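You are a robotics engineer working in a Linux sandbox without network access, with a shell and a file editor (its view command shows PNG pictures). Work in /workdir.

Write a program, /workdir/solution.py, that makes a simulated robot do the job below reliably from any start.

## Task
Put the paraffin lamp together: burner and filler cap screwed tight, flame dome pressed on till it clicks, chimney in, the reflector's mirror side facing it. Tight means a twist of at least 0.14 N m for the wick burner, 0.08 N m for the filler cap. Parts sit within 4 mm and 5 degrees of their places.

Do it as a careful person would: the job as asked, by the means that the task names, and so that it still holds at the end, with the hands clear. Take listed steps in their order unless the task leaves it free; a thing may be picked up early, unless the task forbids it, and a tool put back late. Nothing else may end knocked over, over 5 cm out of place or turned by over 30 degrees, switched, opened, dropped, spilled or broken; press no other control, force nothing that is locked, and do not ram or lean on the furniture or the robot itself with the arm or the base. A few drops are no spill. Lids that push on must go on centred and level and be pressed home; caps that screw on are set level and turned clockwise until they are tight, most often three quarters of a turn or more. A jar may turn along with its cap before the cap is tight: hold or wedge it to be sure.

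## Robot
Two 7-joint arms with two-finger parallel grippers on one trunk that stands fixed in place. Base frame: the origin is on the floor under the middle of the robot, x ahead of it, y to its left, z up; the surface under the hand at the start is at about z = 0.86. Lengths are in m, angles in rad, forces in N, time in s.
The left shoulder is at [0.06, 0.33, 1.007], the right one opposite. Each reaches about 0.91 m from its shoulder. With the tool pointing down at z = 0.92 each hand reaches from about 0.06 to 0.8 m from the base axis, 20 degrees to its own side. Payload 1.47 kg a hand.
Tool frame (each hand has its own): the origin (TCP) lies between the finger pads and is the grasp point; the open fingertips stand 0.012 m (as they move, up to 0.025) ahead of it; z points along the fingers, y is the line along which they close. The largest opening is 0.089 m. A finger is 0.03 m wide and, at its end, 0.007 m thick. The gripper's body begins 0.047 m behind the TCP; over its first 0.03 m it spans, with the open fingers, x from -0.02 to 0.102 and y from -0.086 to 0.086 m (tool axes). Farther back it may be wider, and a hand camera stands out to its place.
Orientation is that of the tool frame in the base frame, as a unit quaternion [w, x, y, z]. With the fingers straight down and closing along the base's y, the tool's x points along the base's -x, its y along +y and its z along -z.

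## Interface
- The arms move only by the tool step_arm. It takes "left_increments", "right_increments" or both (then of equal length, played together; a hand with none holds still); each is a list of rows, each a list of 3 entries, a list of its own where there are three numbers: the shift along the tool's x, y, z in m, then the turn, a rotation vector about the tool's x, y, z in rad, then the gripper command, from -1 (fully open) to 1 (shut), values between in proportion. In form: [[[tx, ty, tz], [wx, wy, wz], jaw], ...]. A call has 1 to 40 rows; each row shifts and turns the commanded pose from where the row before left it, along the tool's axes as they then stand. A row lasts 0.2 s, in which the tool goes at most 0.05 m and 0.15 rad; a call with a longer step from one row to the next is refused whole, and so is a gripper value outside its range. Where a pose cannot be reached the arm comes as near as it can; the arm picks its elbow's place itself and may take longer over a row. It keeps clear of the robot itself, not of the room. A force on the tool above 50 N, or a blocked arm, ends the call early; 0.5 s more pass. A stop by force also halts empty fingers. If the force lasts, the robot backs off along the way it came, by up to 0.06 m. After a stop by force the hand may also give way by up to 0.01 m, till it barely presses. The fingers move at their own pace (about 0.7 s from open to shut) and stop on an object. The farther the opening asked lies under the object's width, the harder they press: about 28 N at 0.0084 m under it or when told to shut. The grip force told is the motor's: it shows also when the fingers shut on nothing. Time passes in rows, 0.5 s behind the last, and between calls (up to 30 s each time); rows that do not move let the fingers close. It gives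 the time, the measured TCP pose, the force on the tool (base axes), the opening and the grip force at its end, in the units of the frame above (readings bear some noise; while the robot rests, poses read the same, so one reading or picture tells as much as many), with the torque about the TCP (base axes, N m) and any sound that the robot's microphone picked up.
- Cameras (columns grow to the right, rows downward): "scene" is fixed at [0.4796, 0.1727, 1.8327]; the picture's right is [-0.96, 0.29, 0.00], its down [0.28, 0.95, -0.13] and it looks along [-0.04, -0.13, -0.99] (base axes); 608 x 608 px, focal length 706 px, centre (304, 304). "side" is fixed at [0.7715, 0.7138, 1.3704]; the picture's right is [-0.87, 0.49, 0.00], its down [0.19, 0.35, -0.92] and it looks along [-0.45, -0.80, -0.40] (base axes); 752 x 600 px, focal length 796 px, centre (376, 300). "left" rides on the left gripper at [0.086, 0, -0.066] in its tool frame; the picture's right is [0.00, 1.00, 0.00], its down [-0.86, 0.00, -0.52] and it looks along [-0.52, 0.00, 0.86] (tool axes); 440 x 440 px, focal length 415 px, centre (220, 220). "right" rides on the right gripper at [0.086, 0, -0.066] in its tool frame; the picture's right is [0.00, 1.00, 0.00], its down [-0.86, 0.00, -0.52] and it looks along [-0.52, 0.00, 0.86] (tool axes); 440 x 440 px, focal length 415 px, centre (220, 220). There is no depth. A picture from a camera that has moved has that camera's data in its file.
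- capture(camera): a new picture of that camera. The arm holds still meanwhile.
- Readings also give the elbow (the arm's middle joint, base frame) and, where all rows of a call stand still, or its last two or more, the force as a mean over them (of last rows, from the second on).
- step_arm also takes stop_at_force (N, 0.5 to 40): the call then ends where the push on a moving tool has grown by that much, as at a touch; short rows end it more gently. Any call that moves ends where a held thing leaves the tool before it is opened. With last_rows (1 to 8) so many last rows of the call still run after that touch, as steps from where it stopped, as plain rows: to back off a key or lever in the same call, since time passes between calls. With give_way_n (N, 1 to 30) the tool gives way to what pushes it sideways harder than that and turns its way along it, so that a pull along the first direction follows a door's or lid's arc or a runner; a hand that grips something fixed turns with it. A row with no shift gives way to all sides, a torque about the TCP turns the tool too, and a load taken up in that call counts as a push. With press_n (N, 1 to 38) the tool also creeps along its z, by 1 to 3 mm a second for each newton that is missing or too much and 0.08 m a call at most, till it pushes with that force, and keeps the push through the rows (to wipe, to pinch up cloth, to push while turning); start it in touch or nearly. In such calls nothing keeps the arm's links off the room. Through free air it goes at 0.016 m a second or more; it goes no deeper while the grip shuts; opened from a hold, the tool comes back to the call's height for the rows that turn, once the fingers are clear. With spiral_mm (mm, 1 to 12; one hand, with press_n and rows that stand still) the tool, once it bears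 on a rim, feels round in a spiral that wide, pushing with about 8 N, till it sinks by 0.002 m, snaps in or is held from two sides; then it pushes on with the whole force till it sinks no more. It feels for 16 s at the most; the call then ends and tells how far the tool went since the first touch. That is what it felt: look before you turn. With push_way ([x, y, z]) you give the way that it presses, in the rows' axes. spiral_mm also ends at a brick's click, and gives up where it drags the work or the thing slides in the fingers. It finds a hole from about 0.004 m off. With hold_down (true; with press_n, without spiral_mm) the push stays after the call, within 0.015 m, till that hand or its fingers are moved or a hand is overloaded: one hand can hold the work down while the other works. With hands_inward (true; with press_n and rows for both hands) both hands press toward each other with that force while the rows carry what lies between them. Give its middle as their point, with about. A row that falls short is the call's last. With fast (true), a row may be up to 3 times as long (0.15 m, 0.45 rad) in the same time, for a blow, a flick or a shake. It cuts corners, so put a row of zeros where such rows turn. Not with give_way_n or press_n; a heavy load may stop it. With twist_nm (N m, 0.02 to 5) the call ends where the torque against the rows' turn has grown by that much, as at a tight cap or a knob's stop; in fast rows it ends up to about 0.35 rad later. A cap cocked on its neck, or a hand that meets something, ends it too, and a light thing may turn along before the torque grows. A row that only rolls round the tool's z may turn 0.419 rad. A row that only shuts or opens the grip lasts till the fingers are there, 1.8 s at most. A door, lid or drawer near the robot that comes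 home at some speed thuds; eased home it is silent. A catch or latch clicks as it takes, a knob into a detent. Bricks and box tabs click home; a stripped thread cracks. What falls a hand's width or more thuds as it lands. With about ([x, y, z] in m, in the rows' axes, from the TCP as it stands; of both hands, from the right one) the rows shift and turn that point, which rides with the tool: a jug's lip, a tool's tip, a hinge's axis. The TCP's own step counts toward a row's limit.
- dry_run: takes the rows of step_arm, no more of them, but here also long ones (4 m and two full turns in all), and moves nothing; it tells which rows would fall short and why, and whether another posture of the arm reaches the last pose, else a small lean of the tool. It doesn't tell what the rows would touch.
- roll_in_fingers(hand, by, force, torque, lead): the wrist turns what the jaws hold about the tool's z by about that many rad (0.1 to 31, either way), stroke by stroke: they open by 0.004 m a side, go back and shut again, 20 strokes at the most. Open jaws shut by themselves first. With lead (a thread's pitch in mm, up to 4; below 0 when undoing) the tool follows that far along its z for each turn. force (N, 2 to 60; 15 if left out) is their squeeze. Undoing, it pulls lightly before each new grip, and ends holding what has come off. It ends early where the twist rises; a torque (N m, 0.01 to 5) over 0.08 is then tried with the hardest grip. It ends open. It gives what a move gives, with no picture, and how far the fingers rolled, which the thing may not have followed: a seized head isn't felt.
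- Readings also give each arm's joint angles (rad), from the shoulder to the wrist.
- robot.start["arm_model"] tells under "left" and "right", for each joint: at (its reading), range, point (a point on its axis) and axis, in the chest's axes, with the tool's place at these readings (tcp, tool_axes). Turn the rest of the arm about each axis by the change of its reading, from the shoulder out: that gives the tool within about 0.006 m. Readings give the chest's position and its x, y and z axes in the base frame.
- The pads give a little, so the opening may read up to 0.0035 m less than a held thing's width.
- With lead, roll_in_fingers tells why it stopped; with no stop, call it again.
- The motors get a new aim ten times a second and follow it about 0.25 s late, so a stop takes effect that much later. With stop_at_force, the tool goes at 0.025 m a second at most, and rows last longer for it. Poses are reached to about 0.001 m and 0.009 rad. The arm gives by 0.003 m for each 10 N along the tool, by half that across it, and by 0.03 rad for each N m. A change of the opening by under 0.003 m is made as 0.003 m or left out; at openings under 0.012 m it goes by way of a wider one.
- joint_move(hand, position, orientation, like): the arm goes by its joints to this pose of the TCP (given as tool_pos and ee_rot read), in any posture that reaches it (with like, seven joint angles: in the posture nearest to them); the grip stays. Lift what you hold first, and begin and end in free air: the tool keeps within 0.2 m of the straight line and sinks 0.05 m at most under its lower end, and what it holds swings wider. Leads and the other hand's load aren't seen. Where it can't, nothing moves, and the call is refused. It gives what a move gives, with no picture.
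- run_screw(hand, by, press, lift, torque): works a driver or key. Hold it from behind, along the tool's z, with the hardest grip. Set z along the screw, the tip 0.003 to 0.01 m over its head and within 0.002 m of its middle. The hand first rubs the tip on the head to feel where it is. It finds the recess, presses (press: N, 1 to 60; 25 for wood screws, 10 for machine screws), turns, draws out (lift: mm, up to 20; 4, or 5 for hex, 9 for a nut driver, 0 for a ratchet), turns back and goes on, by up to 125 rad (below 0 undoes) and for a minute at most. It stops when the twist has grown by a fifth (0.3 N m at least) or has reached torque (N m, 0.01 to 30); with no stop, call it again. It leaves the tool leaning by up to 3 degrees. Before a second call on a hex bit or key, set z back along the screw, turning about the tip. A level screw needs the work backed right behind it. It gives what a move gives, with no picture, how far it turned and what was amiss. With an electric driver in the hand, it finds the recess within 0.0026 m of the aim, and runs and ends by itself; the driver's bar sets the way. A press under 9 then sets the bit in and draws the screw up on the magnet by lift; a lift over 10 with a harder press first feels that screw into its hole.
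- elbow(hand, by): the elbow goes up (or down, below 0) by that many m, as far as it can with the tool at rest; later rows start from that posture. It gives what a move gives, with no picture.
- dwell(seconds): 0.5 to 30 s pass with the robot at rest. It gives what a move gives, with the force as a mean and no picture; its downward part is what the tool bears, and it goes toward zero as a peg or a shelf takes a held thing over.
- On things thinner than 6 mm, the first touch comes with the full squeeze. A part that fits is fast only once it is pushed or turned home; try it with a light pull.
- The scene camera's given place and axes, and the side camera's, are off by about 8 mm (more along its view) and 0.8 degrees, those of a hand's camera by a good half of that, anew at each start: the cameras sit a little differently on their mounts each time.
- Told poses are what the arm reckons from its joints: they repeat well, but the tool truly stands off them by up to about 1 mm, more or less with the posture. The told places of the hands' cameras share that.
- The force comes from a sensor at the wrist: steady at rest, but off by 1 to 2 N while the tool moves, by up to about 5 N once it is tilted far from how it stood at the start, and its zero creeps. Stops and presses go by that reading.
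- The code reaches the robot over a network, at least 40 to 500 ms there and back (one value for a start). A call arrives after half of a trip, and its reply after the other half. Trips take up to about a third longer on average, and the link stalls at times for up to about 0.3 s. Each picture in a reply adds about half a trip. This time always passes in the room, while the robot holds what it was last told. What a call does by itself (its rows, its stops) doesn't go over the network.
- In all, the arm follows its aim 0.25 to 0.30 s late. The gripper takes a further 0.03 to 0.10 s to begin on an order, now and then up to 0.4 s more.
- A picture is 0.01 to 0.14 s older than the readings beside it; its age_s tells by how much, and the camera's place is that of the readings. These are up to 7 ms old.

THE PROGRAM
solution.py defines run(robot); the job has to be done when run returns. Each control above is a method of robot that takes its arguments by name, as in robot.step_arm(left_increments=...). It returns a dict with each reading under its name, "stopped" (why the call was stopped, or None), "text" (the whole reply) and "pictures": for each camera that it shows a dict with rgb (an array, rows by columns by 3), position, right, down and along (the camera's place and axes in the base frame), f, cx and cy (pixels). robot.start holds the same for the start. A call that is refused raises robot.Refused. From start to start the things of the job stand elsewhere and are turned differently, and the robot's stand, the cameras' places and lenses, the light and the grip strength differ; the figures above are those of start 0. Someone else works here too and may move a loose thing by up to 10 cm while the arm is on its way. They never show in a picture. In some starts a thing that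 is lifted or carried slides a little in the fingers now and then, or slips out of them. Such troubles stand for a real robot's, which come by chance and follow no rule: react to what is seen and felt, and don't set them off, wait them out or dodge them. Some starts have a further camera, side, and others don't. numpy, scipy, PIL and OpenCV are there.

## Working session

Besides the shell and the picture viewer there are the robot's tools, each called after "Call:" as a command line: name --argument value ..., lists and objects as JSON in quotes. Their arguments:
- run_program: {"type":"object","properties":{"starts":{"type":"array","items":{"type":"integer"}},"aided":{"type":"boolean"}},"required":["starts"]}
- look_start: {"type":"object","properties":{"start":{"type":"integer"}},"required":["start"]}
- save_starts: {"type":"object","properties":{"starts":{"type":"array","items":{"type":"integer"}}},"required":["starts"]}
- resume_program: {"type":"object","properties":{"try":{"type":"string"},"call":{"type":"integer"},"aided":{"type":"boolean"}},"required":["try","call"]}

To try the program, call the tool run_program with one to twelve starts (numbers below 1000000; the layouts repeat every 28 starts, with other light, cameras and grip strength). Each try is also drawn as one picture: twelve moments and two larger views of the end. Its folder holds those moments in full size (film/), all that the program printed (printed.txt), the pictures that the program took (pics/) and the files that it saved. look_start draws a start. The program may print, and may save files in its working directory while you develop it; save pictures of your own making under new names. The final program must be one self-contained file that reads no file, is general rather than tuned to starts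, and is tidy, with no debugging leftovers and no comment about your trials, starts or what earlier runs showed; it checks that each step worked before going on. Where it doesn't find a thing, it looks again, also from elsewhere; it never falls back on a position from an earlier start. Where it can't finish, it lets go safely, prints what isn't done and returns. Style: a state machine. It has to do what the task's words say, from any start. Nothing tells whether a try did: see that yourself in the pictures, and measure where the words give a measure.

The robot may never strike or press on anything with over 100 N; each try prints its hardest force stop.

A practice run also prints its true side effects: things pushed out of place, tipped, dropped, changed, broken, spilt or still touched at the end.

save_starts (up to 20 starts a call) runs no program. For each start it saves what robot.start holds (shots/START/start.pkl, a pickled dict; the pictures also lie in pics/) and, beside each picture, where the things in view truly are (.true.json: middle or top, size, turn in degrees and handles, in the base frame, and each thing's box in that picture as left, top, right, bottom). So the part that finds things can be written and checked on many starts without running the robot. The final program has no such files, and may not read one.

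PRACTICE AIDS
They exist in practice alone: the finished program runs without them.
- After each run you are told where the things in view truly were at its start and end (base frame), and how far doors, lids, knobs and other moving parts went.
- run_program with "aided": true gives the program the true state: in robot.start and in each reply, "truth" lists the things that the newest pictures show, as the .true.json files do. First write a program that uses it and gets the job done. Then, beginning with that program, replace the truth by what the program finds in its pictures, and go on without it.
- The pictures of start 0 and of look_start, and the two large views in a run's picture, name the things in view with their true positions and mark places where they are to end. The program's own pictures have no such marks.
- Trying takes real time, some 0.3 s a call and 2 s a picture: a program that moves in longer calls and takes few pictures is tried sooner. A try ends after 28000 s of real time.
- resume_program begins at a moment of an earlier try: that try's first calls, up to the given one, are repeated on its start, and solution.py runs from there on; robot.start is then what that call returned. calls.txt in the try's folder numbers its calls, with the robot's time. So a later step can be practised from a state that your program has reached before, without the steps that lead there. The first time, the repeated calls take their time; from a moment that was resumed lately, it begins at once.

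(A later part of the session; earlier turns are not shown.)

```bash
cd /workdir && sed -n 1,700p solution.py
```

```text
"""Put the paraffin lamp together: burner, filler cap, flame dome, chimney, reflector.

The cameras are calibrated on the tank. Each part is found by its colour and its edges,
gripped so that it can reach its seat (by way of a spot on the table if it has to be turned
over), measured in the fingers, lowered by touch, fastened and checked. Job is the state machine.
"""
import contextlib
import itertools
from collections import Counter, namedtuple

import cv2
import numpy as np
from numpy.linalg import inv, norm
from scipy import ndimage
from scipy.sparse.csgraph import dijkstra
from scipy.spatial.transform import Rotation

MM = 0.001
TABLE = 0.86
UP, STILL = np.array([0.0, 0.0, 1.0]), np.zeros(3)
HANDS = ("left", "right")
OTHER = {"left": "right", "right": "left"}


class Trouble(Exception):
    """A step did not work out."""


class Blocked(Trouble):
    """An arm cannot get to where it should go."""


# --------------------------------------------------------------------------
# Poses: 4 x 4 matrices, alone or stacked
# --------------------------------------------------------------------------

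def shift(*offset):
    pose = np.eye(4)
    pose[:3, 3] = np.ravel(offset)
    return pose


def turn(*vector):
    pose = np.eye(4)
    pose[:3, :3] = Rotation.from_rotvec(np.ravel(vector)).as_matrix()
    return pose


def yaw(angle):
    return turn(0, 0, angle)


def pitch(angle):
    return turn(0, angle, 0)


def circle(count):
    return np.arange(count) * 2 * np.pi / count


def carry(pose, points):
    return points @ pose[..., :3, :3].swapaxes(-1, -2) + pose[..., None, :3, 3]


def quaternion(pose):
    return np.roll(Rotation.from_matrix(pose[:3, :3]).as_quat(), 1)


def rotation_vector(pose):
    return Rotation.from_matrix(pose[..., :3, :3]).as_rotvec()


def unit(vectors):
    return vectors / (norm(vectors, axis=-1, keepdims=True) + 1e-12)


def angle_between(a, b):
    return np.arccos(np.clip(unit(a) @ unit(b), -1, 1))


def swing(a, b):
    """The smallest turn that takes direction a to direction b."""
    return turn(unit(np.cross(a, b) + [1e-9, 0, 0]) * angle_between(a, b))


def between(a, b, share):
    """The pose at this share of the straight way from a to b."""
    pose = a @ turn(share * rotation_vector(inv(a) @ b))
    pose[:3, 3] += share * (b[:3, 3] - a[:3, 3])
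    return pose


def grid(radius, step, axes=np.eye(3)[:2]):
    """Offsets within a radius, in the plane of two axes."""
    line = np.arange(-(radius // step), radius // step + 1) * step
    plane = np.stack(np.meshgrid(line, line), -1).reshape(-1, 2)
    return plane[norm(plane, axis=1) <= radius + step / 2] @ axes


def layers(offsets, way, step):
    """The offsets, and the same again a step to either side."""
    return np.vstack([offsets + side * step * way for side in (0, -1, 1)])


def spread(a, b, spacing):
    """Evenly spaced points between two points."""
    count = max(1, round(norm(b - a) / spacing))
    return a + np.outer((np.arange(count) + 0.5) / count, b - a)


# --------------------------------------------------------------------------
# Bodies: they tell distances, surface points and the edges that a camera sees
# --------------------------------------------------------------------------

class Lathe:
    """A turned body, given by its section as (radius, height) corners in mm.

    Rims and flanks number the corners and sides that show as edges; weight is how much these count.
    """
    CELL, BORDER = 0.25 * MM, 50 * MM

    def __init__(self, section, rims=(), flanks=(), at=np.eye(4), weight=1.0):
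        self.section, self.weight = np.array(section) * MM, weight
        self.rims, self.flanks, self.at, self.back = rims, flanks, at, inv(at)
        self.corner = np.array([0, self.section[:, 1].min() - self.BORDER])
        width, height = ((self.section.max(0) + self.BORDER - self.corner) / self.CELL).astype(int)
        inside = np.zeros((height, width), np.uint8)
        cv2.fillPoly(inside, [np.round((self.section - self.corner) / self.CELL).astype(np.int32)], 1)
        self.field = self.CELL * (cv2.distanceTransform(1 - inside, cv2.DIST_L2, 0)
                                  - cv2.distanceTransform(inside, cv2.DIST_L2, 0) + inside)

    def distance(self, points):
        local = carry(self.back, points)
        column = np.hypot(local[..., 0], local[..., 1]) / self.CELL
        row = (local[..., 2] - self.corner[1]) / self.CELL
        i = np.clip(row + 0.5, 0, self.field.shape[0] - 1).astype(int)
        j = np.minimum(column + 0.5, self.field.shape[1] - 1).astype(int)
        return self.field[i, j] + self.CELL * np.maximum(np.hypot(row - i, column - j) - 1, 0)

    def ring(self, radius, height, spacing):
        angles = circle(max(8, int(2 * np.pi * radius / spacing)))
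        cos, sin = np.cos(angles), np.sin(angles)
        return np.c_[radius * cos, radius * sin, height + 0 * cos], np.c_[-sin, cos, 0 * cos]

    def surface(self, spacing):
        sides = zip(self.section, self.section[1:])
        corners = [self.section] + [spread(a, b, spacing) for a, b in sides if norm(b - a) > spacing]
        return carry(self.at, np.vstack([self.ring(*c, spacing)[0] for c in np.vstack(corners)]))

    def edges(self, eye, spacing):
        eye, spacing = carry(self.back, eye)[0], spacing / self.weight
        found = [self.ring(*self.section[i], spacing) for i in self.rims]
        for i in self.flanks:
            (r0, z0), (r1, z1) = self.section[i:i + 2]
            cosine = (r0 + (r1 - r0) * (eye[2] - z0) / (z1 - z0)) / (np.hypot(*eye[:2]) + 1e-9)
            for side in (-1, 1) if abs(cosine) < 1 else ():
                angle = np.arctan2(eye[1], eye[0]) + side * np.arccos(cosine)
                way = np.array([np.cos(angle), np.sin(angle), 0])
                found.append(line_edge(r0 * way + z0 * UP, r1 * way + z1 * UP, spacing))
        return join_edges(found, self.at)


class Block:
    """A box, given by its ranges along x, y and z in mm."""

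    def __init__(self, x, y, z, at=np.eye(4), lines=None):
        self.ranges = np.sort([x, y, z]) * MM
        self.middle, self.half = self.ranges.mean(1), np.ptp(self.ranges, axis=1) / 2
        self.at, self.back = at, inv(at)
        corners = np.array(list(itertools.product(*self.ranges)))
        self.lines = [(a, b) for a, b in itertools.combinations(corners, 2)
                      if (a != b).sum() == 1 and (lines is None or lines(a / MM, b / MM))]

    def distance(self, points):
        beyond = np.abs(carry(self.back, points) - self.middle) - self.half
        x, y, z = np.moveaxis(beyond, -1, 0)
        outside = np.sqrt(np.maximum(x, 0) ** 2 + np.maximum(y, 0) ** 2 + np.maximum(z, 0) ** 2)
        return outside + np.minimum(np.maximum(np.maximum(x, y), z), 0)

    def surface(self, spacing):
        axes = [np.linspace(low, high, int((high - low) / spacing) + 2) for low, high in self.ranges]
        points = np.array(list(itertools.product(*axes)))
        return carry(self.at, points[(np.abs(points - self.middle) > self.half - 1e-9).any(1)])

    def edges(self, eye, spacing):
        return join_edges([line_edge(a, b, spacing) for a, b in self.lines], self.at)


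def line_edge(a, b, spacing):
    points = spread(a, b, spacing)
    return points, np.tile(unit(b - a), (len(points), 1))


def join_edges(found, pose):
    points, tangents = (np.vstack([np.zeros((0, 3))] + [edge[i] for edge in found]) for i in (0, 1))
    return carry(pose, points), tangents @ pose[:3, :3].T


class Thing:
    """Bodies that move together. Its guards count for collisions but are not looked for.

    Sure is the share of its edges that a good picture shows.
    """

    def __init__(self, name, bodies, guards=(), glass=False, pose=None):
        self.name, self.bodies, self.guards, self.glass, self.pose = name, list(bodies), list(guards), glass, pose
        self.held, self.sure = False, 0.38 if glass else 0.47
        self.points = np.vstack([body.surface(12 * MM) for body in self.bodies + self.guards])
        self.middle = (self.points.min(0) + self.points.max(0)) / 2
        self.radius = norm(self.points - self.middle, axis=1).max()

    def centre(self, pose=None):
        return carry(self.pose if pose is None else pose, self.middle)[..., 0, :]

    def cloud(self, pose=None):
        return carry(self.pose if pose is None else pose, self.points)

    def distance(self, points, pose=None, within=0.12, guards=True):
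        """Distances to the thing; far points get that to its bounding sphere."""
        local = carry(inv(self.pose if pose is None else pose), points)
        result = norm(local - self.middle, axis=-1) - self.radius
        near = result < within
        if near.any():
            result[near] = np.min([b.distance(local[near]) for b in self.bodies + self.guards * guards], axis=0)
        return result

    def hides(self, points, eye, pose=None, margin=-0.3 * MM):
        """Which of the points it hides from the eye."""
        if not len(points):
            return np.zeros(0, bool)
        ways, lengths = unit(eye - points), norm(eye - points, axis=1)
        along = ((self.centre(pose) - points) * ways).sum(1)
        miss = norm(points + along[:, None] * ways - self.centre(pose), axis=1)
        chord = np.sqrt(np.maximum(self.radius ** 2 - miss ** 2, 0))
        first, last = np.maximum(along - chord, 0.8 * MM), np.minimum(along + chord, lengths - 0.03)
        hidden = last > first
        steps = first[hidden, None] + (last - first)[hidden, None] * np.linspace(0, 1, 40) ** 2
        rays = points[hidden, None] + steps[..., None] * ways[hidden, None]
        hidden[hidden] = (self.distance(rays, pose, guards=False) < margin).any(1)
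        return hidden

    def edges(self, pose, eye, spacing):
        """Points and tangents of the edges that the eye sees, in the thing's own frame."""
        eye = carry(inv(pose), eye)[0]
        points, tangents = join_edges([body.edges(eye, spacing) for body in self.bodies], np.eye(4))
        if self.glass:
            return points, tangents
        seen = ~self.hides(points, eye, np.eye(4))
        return points[seen], tangents[seen]


# --------------------------------------------------------------------------
# The robot's build
# --------------------------------------------------------------------------

OPENING = 0.0888


def fingertip(width):
    """How far the fingertips stand ahead of the TCP at this opening."""
    return np.sqrt(0.055 ** 2 - (width / 2 - 0.0089) ** 2) - 0.030


class Gripper(Thing):
    """The hand at one opening, in the tool frame; pads is the extra room that each point needs."""
    made = {}

    def __init__(self, width):
        fingers, links = [], []
        for side in (np.eye(4), yaw(np.pi)):
            tip = side @ shift(0, width / 2, fingertip(width))
            fingers += [Block((-15.5, 15.5), (0, 7), (-40, 0), tip), Block((-11, 11), (6, 12), (-46, -9), tip)]
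            links += [Block((-8, 8), (-7, 7), (-52, 0), tip @ shift(0, 0.008, -0.040) @ turn(0.85, 0, 0))]
        palm = [Block((-24, 24), (-48, 48), (-90, -47)), Block((-33, 33), (-42, 42), (-155, -90)),
                Block((-56, -30), (-16, 16), (-120, -80)), Block((76, 112), (-14, 14), (-99, -64)),
                Block((0, 64), (-6, 6), (-6, 6), shift(0.035, 0, -0.127) @ pitch(-0.61))]
        super().__init__("gripper", fingers + links + palm)
        groups = [(fingers, 0.012, 0.0), (links, 0.018, 0.003), (palm, 0.028, 0.005)]
        clouds = [(body.surface(spacing), pad) for bodies, spacing, pad in groups for body in bodies]
        self.points = np.vstack([points for points, _ in clouds])
        self.pads = np.concatenate([np.full(len(points), pad) for points, pad in clouds])

    @classmethod
    def at(cls, width):
        key = round(np.clip(width, 0, OPENING) / MM)
        if key not in cls.made:
            cls.made[key] = cls(key * MM)
        return cls.made[key]


class Arm:
    """The kinematics of one arm, for many postures at once; signs undo the mirroring of the left arm."""
    LOW = np.array([-2.8, -1.3, -2.8, 0.45, -2.8, -1.3, -2.75])
    HIGH = np.array([2.8, 1.8, 2.8, 2.5, 2.8, 2.35, 2.75])
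    LEVERS = np.array([0.6, 0.6, 0.4, 0.5, 0.3, 0.3, 0.12])
    SEEDS = np.array([[0, 0.3, 0, 1.5, 0, 1.2, 0], [0.7, 0.5, -0.9, 1.5, 1.2, 1.0, 0],
                      [-0.7, 0.5, 0.9, 1.5, -1.2, 1.0, 0], [0, 0.2, 0, 1.0, 0, -0.7, 0]])
    RADII = np.array([0.075, 0.075, 0.085, 0.09, 0.07, 0.06, 0.055, 0.055, 0.07, 0.055, 0.046, 0.044, 0.044])

    def __init__(self, model, chest):
        self.signs = np.where(np.arange(7) % 2, 1, np.sign(model["axis"][0][2]))
        self.zero = self.signs * model["at"]
        self.points, self.axes = np.array(model["point"]) + chest, unit(self.signs[:, None] * model["axis"])
        self.tool = shift(np.array(model["tcp"]) + chest)
        self.tool[:3, :3] = Rotation.from_matrix(np.transpose(model["tool_axes"])).as_matrix()
        self.shoulder = self.points[0]
        self.cross = np.array([[[0, -z, y], [z, 0, -x], [-y, x, 0]] for x, y, z in self.axes])

    def forward(self, joints):
        """Tool poses, and the points and axes of the joints."""
        angles = (np.atleast_2d(joints) - self.zero)[..., None, None]
        turns = np.eye(3) + np.sin(angles) * self.cross + (1 - np.cos(angles)) * (self.cross @ self.cross)
        pose = np.tile(np.eye(4), (len(angles), 1, 1))
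        points, axes = np.empty((2, len(angles), 7, 3))
        for i in range(7):
            points[:, i] = pose[:, :3, :3] @ self.points[i] + pose[:, :3, 3]
            axes[:, i] = pose[:, :3, :3] @ self.axes[i]
            pose[:, :3, :3] = pose[:, :3, :3] @ turns[:, i]
            pose[:, :3, 3] = points[:, i] - pose[:, :3, :3] @ self.points[i]
        return pose @ self.tool, points, axes

    def jacobian(self, joints):
        tools, points, axes = self.forward(joints)
        return tools, np.concatenate([np.cross(axes, tools[:, None, :3, 3] - points), 0.3 * axes], 2).swapaxes(1, 2)

    def seeds(self, goals):
        wrists = goals[:, :3, 3] - 0.2 * goals[:, :3, 2] - self.shoulder
        seeds = np.tile(self.SEEDS, (len(goals), 1, 1))
        seeds[..., 0] += np.arctan2(wrists[:, 1:2], wrists[:, :1])
        return seeds

    def solve(self, goals, seeds, steps=24):
        """Postures near the seeds that put the tool at the goals, and which of them do."""
        joints = np.array(seeds, float)
        for _ in range(steps):
            tools, jacobian = self.jacobian(joints)
            dots = tools[:, :3, :2].swapaxes(1, 2) @ goals[:, :3, :2]
            roll = np.arctan2(dots[:, 1, 0] - dots[:, 0, 1], dots[:, 0, 0] + dots[:, 1, 1])
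            twist = np.cross(tools[:, :3, 2], goals[:, :3, 2]) + roll[:, None] * tools[:, :3, 2]
            error = np.c_[goals[:, :3, 3] - tools[:, :3, 3], 0.3 * twist]
            damped = jacobian @ jacobian.swapaxes(1, 2) + 1e-4 * np.eye(6)
            joints[:, 6] += roll
            error[:, 3:] -= 0.3 * roll[:, None] * tools[:, :3, 2]
< truncated lines 344-424 >
...k, 1 * MM) for back in (0, 0.02, 0.04)]
        for width, back, margin in stages:
            gripper = Gripper.at(width)
            points = carry(grasp.pose @ shift(0, 0, -back), gripper.points)
            if (self.distance(points, np.eye(4), guards=False) - gripper.pads).min() < margin:
                return False
        return True

    def respun(self, pose):
        """The same pose of a round part, spun about its axis so that its y is level."""
        if not self.is_round or abs(pose[2, 2]) > 0.998:
            return pose
        return pose @ yaw(np.arctan2(pose[2, 1], pose[2, 0]))

    def misfit(self, pose, goal):
        """How far a pose is from a goal: sideways, in height, and in angle."""
        offset = pose[:3, 3] - goal[:3, 3]
        angle = angle_between(pose[:3, 2], goal[:3, 2]) if self.is_round else norm(rotation_vector(inv(goal) @ pose))
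        return norm(offset[:2]), offset[2], angle


def band_grasps(low, high, radius, floor, top, belly, cost=0.0):
    """Grasps across a round band (all in mm), with the tool leaning any way against the axis, or a little beside it.

    The fingertips stay above floor, or, coming from the foot, below top; in some of the grasps
    they also stay short of belly, where the table is when the part lies on its side.
    """
    line = np.outer(np.linspace(low, high, 9), UP) * MM
    tips = grid(0.035, MM, np.eye(3)[::2]) + line[4]
    grasps = {}
    for degrees, aside in [(degrees, 0) for degrees in range(-165, 181, 15)] + [(0, -8), (0, 8)]:
        lean = np.radians(degrees)
        axes = pitch(np.pi - lean)
        across, _, along = np.moveaxis((line - tips[:, None]) @ axes[:3, :3], -1, 0)
        inset = np.minimum(0.015 - np.abs(across), np.minimum(-along, 0.036 + along))
        hold = np.clip(inset / 0.008, 0, 1).mean(1) - 3 * np.hypot(across[:, 4] - aside * MM, along[:, 4] + 0.012)
        corners = (tips[:, None] + np.outer([-0.0155, 0.0155], axes[:3, 0])) / MM
        for spare, reach in itertools.product((0, 4), (np.inf, belly - 2.5)):
            if abs(lean) < 1.6:
                allowed = corners[..., 2].min(1) >= floor + spare
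            else:
                allowed = corners[..., 2].max(1) <= top - 2.5 - spare
            allowed &= (np.sign(lean) * corners[..., 0]).max(1) <= reach
            best = np.where(allowed, hold, -1).argmax()
            if allowed[best] and inset[best].max() > 3 * MM:
                pose = shift(tips[best]) @ axes @ shift(0, 0, -fingertip(2 * radius * MM))
                grasps[lean, best] = Grasp(pose, 2 * radius * MM, cost + 1.5 * (1 - hold[best]) + 0.1 * abs(aside))
    return list(grasps.values())


def end_grasps(length, cost):
    """Grasps on the two ends of a short round part, with the tips beyond its axis."""
    return [Grasp(shift(0, 0, length / 2) @ pitch(np.pi / 2) @ yaw(flip) @ shift(0, 0, beyond * MM - fingertip(length)),
                  length, cost - 0.3 * beyond) for flip in (-np.pi / 2, np.pi / 2) for beyond in (2, 5, 9)]


def disc_grasps(centre, thickness, depth, skews, cost):
    """Grasps on the faces of an upright disc, from its top and its sides, with the tips this far from its centre."""
    grasps = []
    for place, skew, flip in itertools.product(np.radians(np.arange(-90, 91, 15)), skews, (0, np.pi)):
        pinch = centre @ turn(place, 0, 0) @ shift(0, 0, depth + 0.008)
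        tool = pinch @ turn(np.pi + skew, 0, 0) @ yaw(np.pi / 2 + flip) @ shift(0, 0, 0.008 - fingertip(thickness))
        grasps.append(Grasp(tool, thickness, cost + 0.2 * abs(place) + 0.3 * abs(skew)))
    return grasps


def stem_grasps(width, heights, cost):
    """Grasps on the edges of a flat stem, from its front and its back; the farther the tips reach past it, the surer."""
    ways = [(0, beyond) for beyond in (-0.6, 0.3, 1.2, 2, 4, 8)] + list(itertools.product((-1, -0.5, 0.5, 1), (0, 5)))
    return [Grasp(shift(0, 0, height) @ pitch(side) @ shift(0, 0, beyond * MM) @ pitch(lean) @ yaw(flip)
                  @ shift(0, 0, -fingertip(width)), width, cost + 0.6 * max(5 - beyond - 6 * abs(lean), 0) + 40 * abs(height - 0.03))
            for height in heights for side in (-np.pi / 2, np.pi / 2) for flip in (0, np.pi) for lean, beyond in ways]


def make_board():
    plate = Block((-120, 120), (-220, 220), (-12, 0), lines=lambda a, b: min(a[2], b[2]) > -1)
    return Thing("board", [plate, Block((-14.3, 14.3), (-22.4, 22.4), (0, 28), STAND)])


def make_tank():
    return Thing("tank", [
        Lathe([(0, 0), (79.7, 0), (79.7, 46.3), (71.6, 54.7), (0, 54.7)], (1, 2, 3), (1,)),
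        Lathe([(0, 54), (16.5, 54), (16.5, 66.7), (14.4, 68.5), (0, 68.5)], (3,), (1,)),
        Lathe([(0, 54), (9.3, 54), (9.3, 66.7), (6.9, 68.5), (0, 68.5)], (3,), (1,), FILLER),
        Block((-5.3, 5.3), (-13.3, 13.3), (54.7, 80.7), SOCKET)])


def make_parts(tank):
    """The parts in the order in which they go on."""
    on_tank, on_burner = shift(0, 0, TANK_TOP), shift(0, 0, 31 * MM)
    burner = Part(
        "wick burner",
        [Lathe([(0, 14), (18.4, 14), (18.4, 0), (21.1, 0), (21.1, 21), (28.8, 27.3), (28.8, 43), (26.5, 43),
                (26.5, 31), (13.5, 31), (13.5, 38), (5.9, 38), (5.9, 49), (3.8, 49), (3.8, 53), (0, 53)],
               (2, 3, 5, 6, 7, 9, 10, 14), (3, 4, 5, 11))],
        guards=[Lathe([(20, 9), (34.5, 9), (34.5, 23.3), (20, 23.3)])], colour="brass", size=0.05,
        tilts=[(0, 1), (22, 8), (75, 16), (158, 8)], steady=[0, 75, 158],
        grasps=band_grasps(27.3, 43, 28.8, 25.5, 50, 28.8) + band_grasps(0, 8, 21.1, 0, 10, 21.1, 3.0),
        host=tank, seat=on_tank, travel=6.7 * MM, thread=Thread(30 * MM, 0.14, 0.28))
    cap = Part(
        "filler cap", [Lathe([(0, 14), (10.8, 14), (10.8, 0), (13.3, 0), (13.3, 17.7), (0, 18)], (2, 3, 4), (3,))],
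        colour="brass", size=0.025, tilts=[(0, 1), (31, 8), (90, 12), (149, 8), (180, 1)], steady=[0, 90, 180],
        grasps=band_grasps(0, 18, 13.3, 2.5, 18, 13.3) + end_grasps(18 * MM, 6.0),
        host=tank, seat=FILLER @ on_tank, travel=5.6 * MM, thread=Thread(7 * MM, 0.08, 0.16))
    dome = Part(
        "flame dome",
        [Lathe([(14.8, 0), (16.5, 0), (16.5, 21), (14.4, 26.8), (7, 30), (7, 28), (13, 25), (14.8, 20)],
               (0, 1, 3, 4), (1, 2))],
        colour="pale", size=0.03, tilts=[(0, 1), (26, 8), (90, 16), (154, 8), (180, 1)], steady=[0, 90, 180],
        grasps=(band_grasps(0, 20, 16.5, 12, 30, 16.5) + band_grasps(0, 20, 16.5, 2.5, 30, 16.5)
                + end_grasps(30 * MM, 6.0)),
        host=burner, seat=on_burner, travel=2 * MM, clicks=True)
    chimney = Part(
        "chimney",
        [Lathe([(22, 0), (24.9, 0), (24.9, 18.5), (29.2, 40), (29.5, 55), (18.9, 100.5), (18.4, 165),
                (15.4, 165), (15.9, 100), (26.5, 55), (26.2, 40), (22, 18.5)], (1, 6, 7), (1, 2, 3, 4, 5))],
        glass=True, colour="pale", size=0.05, tilts=[(0, 1), (96, 36)], steady=[0, 96],
        grasps=(band_grasps(104, 132, 18.8, 101, 175, 21) + band_grasps(132, 162, 18.5, 101, 175, 18.5, 0.3)
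                + band_grasps(40, 56, 29.4, 22, 175, 29.4, 0.2) + band_grasps(0, 8, 24.9, 0, 175, 24.9, 2.0)),
        host=burner, seat=on_burner)
    reflector = Part(
        "reflector",
        [Block((-2, 2), (-9.8, 9.8), (0, 122)),
         Lathe([(0, 2), (18, 3), (36, 6), (51.8, 11), (49.1, 11.7), (0, 11.7)], (3, 4), (1, 2),
               shift(0, 0, 0.105) @ pitch(-np.pi / 2), weight=0.3)],
        colour="red", size=0.09, tilts=[(90, 24), (-90, 24)], steady=[90, -90], spins=[0.0],
        grasps=(disc_grasps(shift(-4.8 * MM, 0, 0.105), 13.7 * MM, -6 * MM, [0], 0.0)
                + disc_grasps(shift(-8.2 * MM, 0, 0.105), 7 * MM, 24 * MM, [-0.5, 0, 0.5], 2.0)
                + stem_grasps(19.6 * MM, (-0.003, 0.008, 0.02, 0.035, 0.07, 0.1), 1.5)),
        host=tank, seat=SOCKET @ on_tank)
    return [burner, cap, dome, chimney, reflector]


# --------------------------------------------------------------------------
# What stands on the table
# --------------------------------------------------------------------------

class Clutter:
    """Things that are not the lamp's: columns on the table, which pictures of bare ground carve down."""
    CELL = 0.01
    CORNER = np.array([0.15, -0.8, TABLE + 0.005])

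    def __init__(self):
        self.cells = self.CORNER + self.CELL * np.moveaxis(np.mgrid[:100, :160, :25], 0, -1)
        self.empty = np.zeros(self.cells.shape[:3], bool)
        self.edge, self.field = None, np.ones((1, 1, 1))

    def carve(self, view, bare):
        pixels = view.project(self.cells.reshape(len(self.cells), -1, 3))
        self.empty |= (view.shows(pixels) & (sample(bare.astype(np.float32), pixels) > 0.9)).reshape(self.empty.shape)

    def rebuild(self, known, trust=1.0):
        """Works out the distances anew. With full trust the columns may overhang; with less they count as lower."""
        ground = self.cells[:, :, 0]
        if self.edge is None:
            rows = self.empty[:, 55:105, 0]
            self.edge = self.CORNER[0] + self.CELL * np.median(rows.argmax(0))
        heights = np.cumprod(~self.empty, axis=2).sum(2) * (ground[..., 0] > self.edge + 0.02)
        for thing in known:
            heights[thing.distance(ground + 0.007 * UP) < 0.02] = 0
        heights = ndimage.grey_opening(heights, 2)
        solid = np.arange(45) < trust * heights[..., None] - (trust < 0.5)
        if trust == 1:
            solid = ndimage.binary_dilation(solid, iterations=6, mask=np.pad(~self.empty, ((0, 0), (0, 0), (0, 20))))
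        self.field = self.CELL * (ndimage.distance_transform_edt(~solid) - 1.2) - 0.01 * solid

    def distance(self, points):
        exact = (points - self.CORNER) / self.CELL
        index = np.clip(exact + 0.5, 0, np.array(self.field.shape) - 1).astype(int)
        return self.field[index[..., 0], index[..., 1], index[..., 2]] + np.maximum(-exact[..., 0], 0) * self.CELL


class Bench:
    """The things on the table. While it is wary, a part whose place is not known may stand anywhere."""

    def __init__(self):
        self.board, self.tank = make_board(), make_tank()
        self.parts, self.clutter, self.wary = make_parts(self.tank), Clutter(), True

    def things(self, skip=()):
        """The things whose places are known."""
        return [t for t in (self.board, self.tank, *self.parts) if t.pose is not None and t not in skip]

    def move_tank(self, pose):
        self.tank.pose = pose
        for part in self.parts:
            if part.mounted:
                part.pose = part.place()

    def stands(self, part):
        """The pose of the reflector in its stand on the board; the other parts have none."""
        return [] if part.is_round else [self.board.pose @ STAND]

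    def distance(self, points, skip=(), within=0.05):
        result = np.minimum(points[..., 2] - TABLE, self.clutter.distance(points))
        if self.wary:
            top = BOARD_TOP + 2 * max((part.radius for part in self.parts if part.pose is None), default=0)
            result = np.minimum(result, np.maximum(points[..., 2] - top, 0.3 - points[..., 0]))
        for thing in nearby([t for t in self.things(skip) if not t.held], points, within):
            result = np.minimum(result, thing.distance(points, within=within))
        return result

    def support(self, places, overhang=0.0):
        """The height of the top that carries something at these places."""
        flat = places * [1, 1, 0]
        on_board = self.board.distance(flat + (BOARD_TOP - 0.006) * UP) < overhang - 0.005
        on_tank = norm((flat - self.tank.pose[:3, 3])[..., :2], axis=-1) < 0.075
        return np.where(on_tank, BOARD_TOP + TANK_TOP, np.where(on_board, BOARD_TOP, TABLE))

    def free_spots(self, part):
        """Level places with room for the part to be set down, the roomiest first and well apart."""
        places = grid(0.4, 0.02) + [0.42, 0, 0]
        places = places[(places[:, 0] > self.clutter.edge + 0.11) & (places[:, 0] < 0.62)]
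        around = places[:, None] + grid(part.radius + 0.02, 0.01)
        heights = self.support(around, 0.005)
        places[:, 2] = heights[:, 0]
        places = places[(np.ptp(heights, axis=1) == 0) & (heights[:, 0] <= BOARD_TOP)]
        room = np.min([self.clutter.distance(places + 0.03 * UP), 0.7 * (places[:, 0] - self.clutter.edge)]
                      + [thing.distance(places + 0.03 * UP) for thing in self.things([part, self.board])], axis=0)
        merit = np.minimum(room, 0.13) - 0.1 * norm((places - self.tank.pose[:3, 3] + [0.1, 0, 0])[:, :2], axis=1)
        spots = []
        for i in np.argsort(-merit):
            if room[i] > part.radius + 0.02 and all(norm(places[i] - spot) > 0.11 for spot in spots):
                spots.append(places[i])
        return spots[:5]


def nearby(things, points, within):
    """The things that may lie within a distance of any of the points."""
    flat = points.reshape(-1, 3)
    low, high = flat.min(0), flat.max(0)
    return [t for t in things if norm(t.centre() - np.clip(t.centre(), low, high)) < t.radius + within]


# --------------------------------------------------------------------------
# Vision: fitting the edges of known shapes to pictures
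# --------------------------------------------------------------------------

class Estimate:
    """A pose that a fit may change: shifts and turns in the pivot's frame, each with its spread."""

    def __init__(self, sigma, base=np.eye(4), pivot=np.eye(4)):
        self.sigma, self.base, self.pivot = np.array(sigma, float), base, pivot
        self.change = np.zeros(6)

    @property
    def frame(self):
        return self.pivot @ shift(self.change[:3])

    @property
    def pose(self):
        return self.frame @ turn(self.change[3:]) @ inv(self.pivot) @ self.base


def sample(image, pixels):
    pixels = pixels.astype(np.float32)
    return cv2.remap(image, pixels[..., 0], pixels[..., 1], cv2.INTER_LINEAR, borderMode=cv2.BORDER_REPLICATE)


class View:
    """A picture, its camera, and the robot's parts that stood in its way."""
    OPPONENT = np.array([[0.33, 0.8, 0.4], [0.33, -0.8, 0.4], [0.33, 0.0, -0.8]], np.float32)
    SLACK = np.array([0.8 * MM] * 3 + [0.002] * 3)

    def __init__(self, picture, mount, hands=(), balls=np.zeros((0, 4))):
        self.rgb, self.mount, self.hands, self.balls = picture["rgb"], mount, hands, balls
        left, _, right = np.linalg.svd(np.column_stack([picture[key] for key in ("right", "down", "along")]))
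        self.told = shift(picture["position"])
        self.told[:3, :3] = left @ right
        self.slack = Estimate(self.SLACK, pivot=shift(picture["position"]))
        self.focal, self.middle = picture["f"], np.array([picture["cx"], picture["cy"]]) - 0.5
        self.tones = cv2.GaussianBlur(self.rgb.astype(np.float32) @ self.OPPONENT, (0, 0), 0.7)
        self.grains, self.masks = {}, None
        self.update()

    def update(self):
        self.pose = self.slack.pose @ self.told @ self.mount.pose
```

```bash
cd /workdir && awk 'length>122 {print FILENAME": "FNR": "length": "$0}' src/*.py; cat build.py; cat work/ed.py
```

```text
src/20_shapes.py: 124: 133:                   @ shift(0, 0, -fingertip(width)), width, cost + 0.6 * max(5 - beyond - 6 * abs(lean), 0) + 40 * abs(height - 0.03))
src/50_rig.py: 18: 123:         self.posts = [(np.array([-0.03, 0.0]), 0.06, 2.0)] + [(arm.shoulder[:2], 0.09, 1.08) for arm in self.arms.values()]
src/50_rig.py: 100: 127:             result = np.minimum(result, Gripper.at(self.width(other)).distance(points, self.tool(other), within + 0.02) - 0.02)
src/50_rig.py: 133: 131:             spare[open_paths] = np.minimum(spare[open_paths], self.hand_room(hand, paths[open_paths, k], width, None, skip, alone))
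src/50_rig.py: 186: 124:             exits = [self.exits(hand, np.linspace(start, goal, 4), scatter) for scatter in np.linspace(0, 0.8, count // 35)]
src/50_rig.py: 188: 134:             noise = self.random.normal([0, -0.5, 0, 0, 0, 0.3, 0], 1, (count, 7)) * self.random.uniform(0.05, count / 150, (count, 1))
src/50_rig.py: 326: 126:     return np.hypot(np.maximum(aside, 0), np.maximum(points[..., 2] - top, 0)) + np.minimum(aside, 0) * (points[..., 2] < top)
src/55_eyes.py: 70: 123:             seen = locate(tank, [Guess(shift(place) @ yaw(a), grid(0.03, 0.003), 0.003, FLAT) for a in circle(36)], [view])
import sys,glob,re
parts=[open(f).read().strip('\n') for f in sorted(glob.glob('/workdir/src/*.py'))]
code='\n\n\n'.join(parts)+'\n'
if len(sys.argv)>1:
    job=code[code.index('    # States'):]
    states=[n for n in re.findall(r'    def (\w+)\(self\):',job) if n not in('goal','is_tight_fit')]
    code+=f'\n_STOP = {sys.argv[1]}\n_STATES = {states}\n'+open('/workdir/work/devwrap.py').read()
open('/workdir/solution.py','w').write(code); compile(code,'s','exec'); print(code.count('\n'),'lines')
def sub(f,a,b):
    s=open('/workdir/src/'+f).read(); assert s.count(a)==1,(f,a,s.count(a)); open('/workdir/src/'+f,'w').write(s.replace(a,b))
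def cut(f,a,b,new):
    s=open('/workdir/src/'+f).read(); assert s.count(a)==1,(f,a,s.count(a)); i=s.index(a); k=s.index(b,i+1) if b else len(s); open('/workdir/src/'+f,'w').write(s[:i]+new+s[k:])
```

```bash
cd /workdir && cat src/70_job.py
```

```text
# --------------------------------------------------------------------------
# The job
# --------------------------------------------------------------------------

class Job:
    """The state machine: each state is a method that returns the next one, or raises Trouble."""
    SETBACKS = 9
    TOUCH, RESISTS = 4.0, 0.1
    FEELERS = [STILL] + [yaw(angle)[:3, 0] * 1.9 * MM for angle in circle(6)[[0, 3, 1, 4, 2, 5]]]

    def __init__(self, robot):
        self.bench = Bench()
        self.rig = Rig(robot, self.bench)
        self.eyes, self.planner = Eyes(self.rig, self.bench), Planner(self.rig, self.bench)
        self.part = self.hand = self.plan = self.spot = None
        self.way_out = []
        self.setbacks, self.tries = Counter(), 0

    def run(self):
        state = self.calibrate
        while state:
            try:
                state = state()
            except Trouble as trouble:
                print(f"Setback: {trouble}.")
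                self.setbacks[self.part] += 1
                state = self.report if self.setbacks[self.part] > self.SETBACKS + 3 else self.recover

    def remaining(self):
        """The parts that are still to be done and can be."""
        given_up = [part for part in self.bench.parts if self.setbacks[part] >= self.SETBACKS]
        return [part for part in self.bench.parts if not part.done and part not in given_up and part.host not in given_up]

    def goal(self):
        return self.part.place() if self.spot is None else self.spot

    def is_tight_fit(self):
        """Whether the part goes to its seat or its stand, not just down on a level spot."""
        return self.spot is None or any(np.allclose(self.spot, stand) for stand in self.bench.stands(self.part))

    def park(self):
        for hand in sorted(HANDS, key=lambda hand: hand == self.hand):
            self.rig.park(hand)

    def back_out(self):
        while self.way_out:
            self.rig.slide(self.hand, self.way_out.pop())

    def leave(self, hand):
        """Opens the fingers a little and draws the hand back."""
        rig = self.rig
        if rig.load[hand]:
            rig.unload(hand)
        rig.relax(hand, max(rig.width(hand) + DROP_GAP + 0.5 * MM, 0.015))
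        rig.slide(hand, rig.aim[hand] @ shift(0, 0, -Planner.STANDOFF))

    def come_to(self, hand, posture, opening):
        self.hand = hand
        self.rig.come_to(hand, posture, opening)

    def go_in(self, tool):
        """From a standoff, feels the way in to a pose at the part."""
        rig, hand = self.rig, self.hand
        rig.slide(hand, tool @ shift(0, 0, -Planner.STANDOFF))
        self.way_out = [rig.aim[hand]]
        if rig.slide(hand, tool, 0.005, self.TOUCH + 1) and norm(rig.tool(hand)[:3, 3] - tool[:3, 3]) > 2.5 * MM:
            raise rig.dead_end(hand, f"the hand met something on its way to the {self.part.name}")

    # States: finding and choosing

    def calibrate(self):
        self.park()
        self.eyes.calibrate()
        self.eyes.look_round()
        return self.survey

    def survey(self):
        if any(self.rig.load.values()):
            return self.set_down
        wanted = self.remaining()
        if not wanted:
            return self.finish
        self.part = part = wanted[0]
        self.park()
        self.bench.wary = True
        self.eyes.survey(wanted)
        for other in wanted:
            if other.pose is None and (other is part or not self.setbacks[other]) and not self.eyes.search(other):
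                self.part = other
                raise Trouble(f"the {other.name} is not to be found")
        self.bench.wary = False
        self.bench.clutter.rebuild(self.bench.things())
        sideways, height, angle = part.misfit(part.pose, part.place())
        if part.mounted or (sideways < 2.5 * MM and height < 2.5 * MM and angle < 0.06):
            part.mounted, part.pose = True, part.place()
            return self.fasten
        return self.choose

    def choose(self):
        part, bench, views = self.part, self.bench, []
        for trust in (1, 1, 1, 0.9, 0.5, 0.4):
            bench.clutter.rebuild(bench.things(), trust)
            self.plan = self.planner.plan(part) or (self.planner.clearing(part) if trust < 1 else None)
            if self.plan:
                return self.pick
            if trust == 1 and not any(self.rig.load.values()):
                with contextlib.suppress(Blocked):
                    views.append(self.eyes.visit(part, part.pose, 0.3, views, slopes=(25, 40, 55)))
        part.lost = not part.held
        raise Trouble(f"no hand can get at the {part.name}")

    # States: moving a part

    def pick(self):
        rig, (_, hand, part, grasp, move, _, self.spot) = self.rig, self.plan
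        self.come_to(hand, move.joints[0], grasp.width + PICK_GAP)
        offset = self.eyes.confirm(part, hand)
        if offset is None:
            part.lost = True
            raise Trouble(f"the {part.name} has been moved")
        closing = move.path[2][:3, 1]
        offset = (offset @ closing) * closing * [1, 1, 0]
        part.pose = shift(offset) @ part.pose
        self.go_in(shift(offset) @ move.path[2])
        rig.grip(hand, 0)
        if abs(rig.width(hand) - grasp.width) > min(5 * MM, 0.8 * grasp.width):
            rig.grip(hand, grasp.width + PICK_GAP)
            part.lost = True
            raise rig.dead_end(hand, f"the fingers missed the {part.name}")
        if part.held:
            self.leave(OTHER[hand])
        part.pose = rig.tool(hand) @ inv(grasp.pose)
        rig.hold(hand, part, grasp.width)
        self.way_out = [shift(Planner.RISE * UP) @ rig.aim[hand]]
        self.back_out()
        self.tries = 0
        return self.carry if part is self.part else self.hold_aside

    def hold_aside(self):
        """Keeps a neighbour out of the way while the other hand fetches the part."""
        self.rig.park(self.hand)
        return self.choose

    def carry(self):
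        move = self.planner.put(self.hand, self.goal())
        if not move:
            raise Trouble(f"the {self.part.name} cannot be set down as it is held")
        self.come_to(self.hand, move.joints[-1], 0)
        if self.planner.is_meeting(self.goal()):
            return self.choose
        self.part.hint = self.goal()
        return self.align if self.is_tight_fit() else self.lower

    def align(self):
        part = self.part
        self.eyes.measure_load(self.hand, part.host if self.spot is None else self.bench.board)
        if self.spot is not None:
            self.spot, = self.bench.stands(part)
        sideways, _, angle = part.misfit(part.pose, self.goal())
        self.tries += 1
        if self.tries > 4:
            raise Trouble(f"the {part.name} does not go in")
        return self.carry if sideways > 0.012 or angle > 0.15 else self.lower

    def lower(self):
        """Lowers the part by touch. On a rim it tries again a little to each side; too deep, it has missed."""
        rig, hand, part, goal = self.rig, self.hand, self.part, self.goal()
        if part.is_round:
            goal = shift(goal[:3, 3]) @ swing(part.pose[:3, 2], goal[:3, 2]) @ shift(-part.pose[:3, 3]) @ part.pose
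        tool = goal @ rig.load[hand].grasp.pose
        self.way_out, hover, rig.clicked = [shift(Planner.RISE * UP) @ tool], Planner.RISE - 0.005, False
        for offset in self.FEELERS:
            rig.slide(hand, shift(offset + hover * UP) @ tool)
            rig.slide(hand, shift(offset - 6 * MM * UP) @ tool, 0.003, self.TOUCH)
            height = rig.tool(hand)[2, 3] - tool[2, 3]
            if self.is_tight_fit() and height < -(2 + self.tries) * MM and not rig.clicked:
                break
            if height < (3.8 * MM if self.is_tight_fit() else 0.015):
                return self.release
            hover = height + 3.5 * MM
        self.back_out()
        return self.align

    def release(self):
        """Lets go. A stop at a spot counts as a setback, so that a part is not moved about for ever."""
        rig, part, self.way_out = self.rig, self.part, []
        self.leave(self.hand)
        if self.spot is not None:
            part.lost = True
            self.setbacks[part] += 1
            return self.survey
        part.mounted, part.fastened = True, part.clicks and rig.clicked
        part.pose = part.place()
        return self.fasten

    # States: fastening

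    def fasten(self):
        if self.part.fastened:
            return self.check
        return self.screw if self.part.thread else self.press if self.part.clicks else self.check

    def stand_over(self, tip, width, gap):
        """Brings a hand over the mounted part; gives the pose at the part and the turn that is free from there."""
        part, bench = self.part, self.bench
        stroke = self.planner.stroke(part, tip, width, gap)
        if not stroke:
            raise Trouble(f"there is no room to fasten the {part.name}")
        self.come_to(stroke.hand, stroke.joints, width + gap)
        before = part.pose
        bench.move_tank(self.eyes.follow(bench.tank, [self.eyes.look(stroke.hand)]))
        offset = (part.pose - before)[:3, 3] * [1, 1, 0]
        if norm(offset) > 0.01:
            raise Trouble("the tank has been moved")
        return shift(offset) @ stroke.tool, stroke.span

    def screw(self):
        """Runs the thread down stroke by stroke until it resists, then tightens it by the measured twist."""
        rig, part, thread, width = self.rig, self.part, self.part.thread, self.part.grasps[0].width
        top, span = self.stand_over(thread.tip, width, DROP_GAP)
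        self.go_in(top)
        hand, push, turned, twist = self.hand, shift(5 * MM * UP), 0.0, 0.0

        def sunk(angle):
            return min(angle * PITCH / (2 * np.pi), part.travel) * UP

        while turned < 30 and twist < thread.aim:
            rig.wind_back(hand, top @ shift(sunk(turned)), width + DROP_GAP)
            zero, angle = rig.torque(hand)[2], 0.0
            if twist < self.RESISTS:
                angle = rig.wind(hand, push[:3, 3], span, self.RESISTS)
            else:
                rig.grip(hand, 0)
            for _ in range(40):
                if angle > span - 0.02 or twist >= thread.aim:
                    break
                angle += 0.022
                rig.slide(hand, top @ shift(sunk(turned + angle)) @ push @ yaw(angle))
                twist = rig.torque(hand)[2] - zero
            turned += angle
        self.way_out = []
        self.leave(hand)
        if twist < 1.4 * thread.needed:
            raise Trouble(f"the {part.name} does not get tight")
        part.fastened, part.pose = True, part.host.pose @ part.seat
        return self.check

    def press(self):
        """Presses on the dome with the fingertips, harder step by step, until it clicks."""
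        rig, part = self.rig, self.part
        top, _ = self.stand_over(part.points[:, 2].max() + 4 * MM, 0.008, 0.0)
        self.go_in(top)
        hand = self.hand
        zero = rig.force(hand)[2]
        for depth in np.arange(0.008, 0.05, 0.003):
            rig.rows(hand, [((inv(rig.aim[hand]) @ top @ shift(depth * UP))[:3, 3], STILL, 0.008)])
            if rig.clicked or rig.force(hand)[2] - zero > 40:
                break
        part.fastened = rig.clicked
        self.back_out()
        if not part.fastened:
            part.lost = True
            raise Trouble(f"the {part.name} did not click")
        return self.check

    def check(self):
        part = self.part
        seen = self.eyes.measure_seated(part)
        sideways, height, angle = part.misfit(part.pose, part.host.pose @ part.seat)
        if seen and sideways < 3.5 * MM and height < 3 * MM and angle < 0.085:
            part.done = True
            return self.survey
        part.lost, part.fastened = not part.fastened, False
        raise Trouble(f"the {part.name} does not sit right")

    # States: ending

    def recover(self):
        """Takes the hand back out of the trouble."""
        rig, hand = self.rig, self.hand
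        if not self.eyes.palettes:
            return self.calibrate if self.setbacks[None] < 3 else self.finish
        if hand and not rig.load[hand] and rig.jaws[hand] == 0:
            rig.relax(hand, max(rig.width(hand) + DROP_GAP, 0.015))
        self.back_out()
        return self.survey

    def set_down(self):
        """Finds a place for a part that is still held."""
        self.hand = hand = self.hand if self.rig.load[self.hand] else OTHER[self.hand]
        self.part = part = self.rig.load[hand].part
        if self.setbacks[part] > self.SETBACKS:
            return self.let_go
        self.tries, as_held = 0, part.resting(shift(-part.pose[:3, 3]) @ part.pose)
        spots = self.planner.rests(part) + [shift(spot) @ as_held for spot in self.bench.free_spots(part)]
        for self.spot in spots[self.setbacks[part] // 3:]:
            if self.planner.put(hand, self.spot):
                return self.carry
        return self.let_go

    def let_go(self):
        """The last resort: lowers the load straight down until it rests on something, and opens the fingers."""
        rig, hand = self.rig, self.hand
        self.way_out, width = [rig.aim[hand]], rig.width(hand)
        rig.slide(hand, shift((TABLE - self.part.cloud()[:, 2].min() - 0.01) * UP) @ rig.aim[hand], 0.005, self.TOUCH)
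        rig.unload(hand)
        self.part.hint, self.part.pose = self.part.pose, None
        rig.grip(hand, width + PICK_GAP)
        self.back_out()
        return self.survey

    def finish(self):
        self.park()
        return self.report

    def report(self):
        missing = [part.name for part in self.bench.parts if not part.done]
        print("Not done: " + ", ".join(missing) + "." if missing else "The lamp is together.")


def run(robot):
    Job(robot).run()
```

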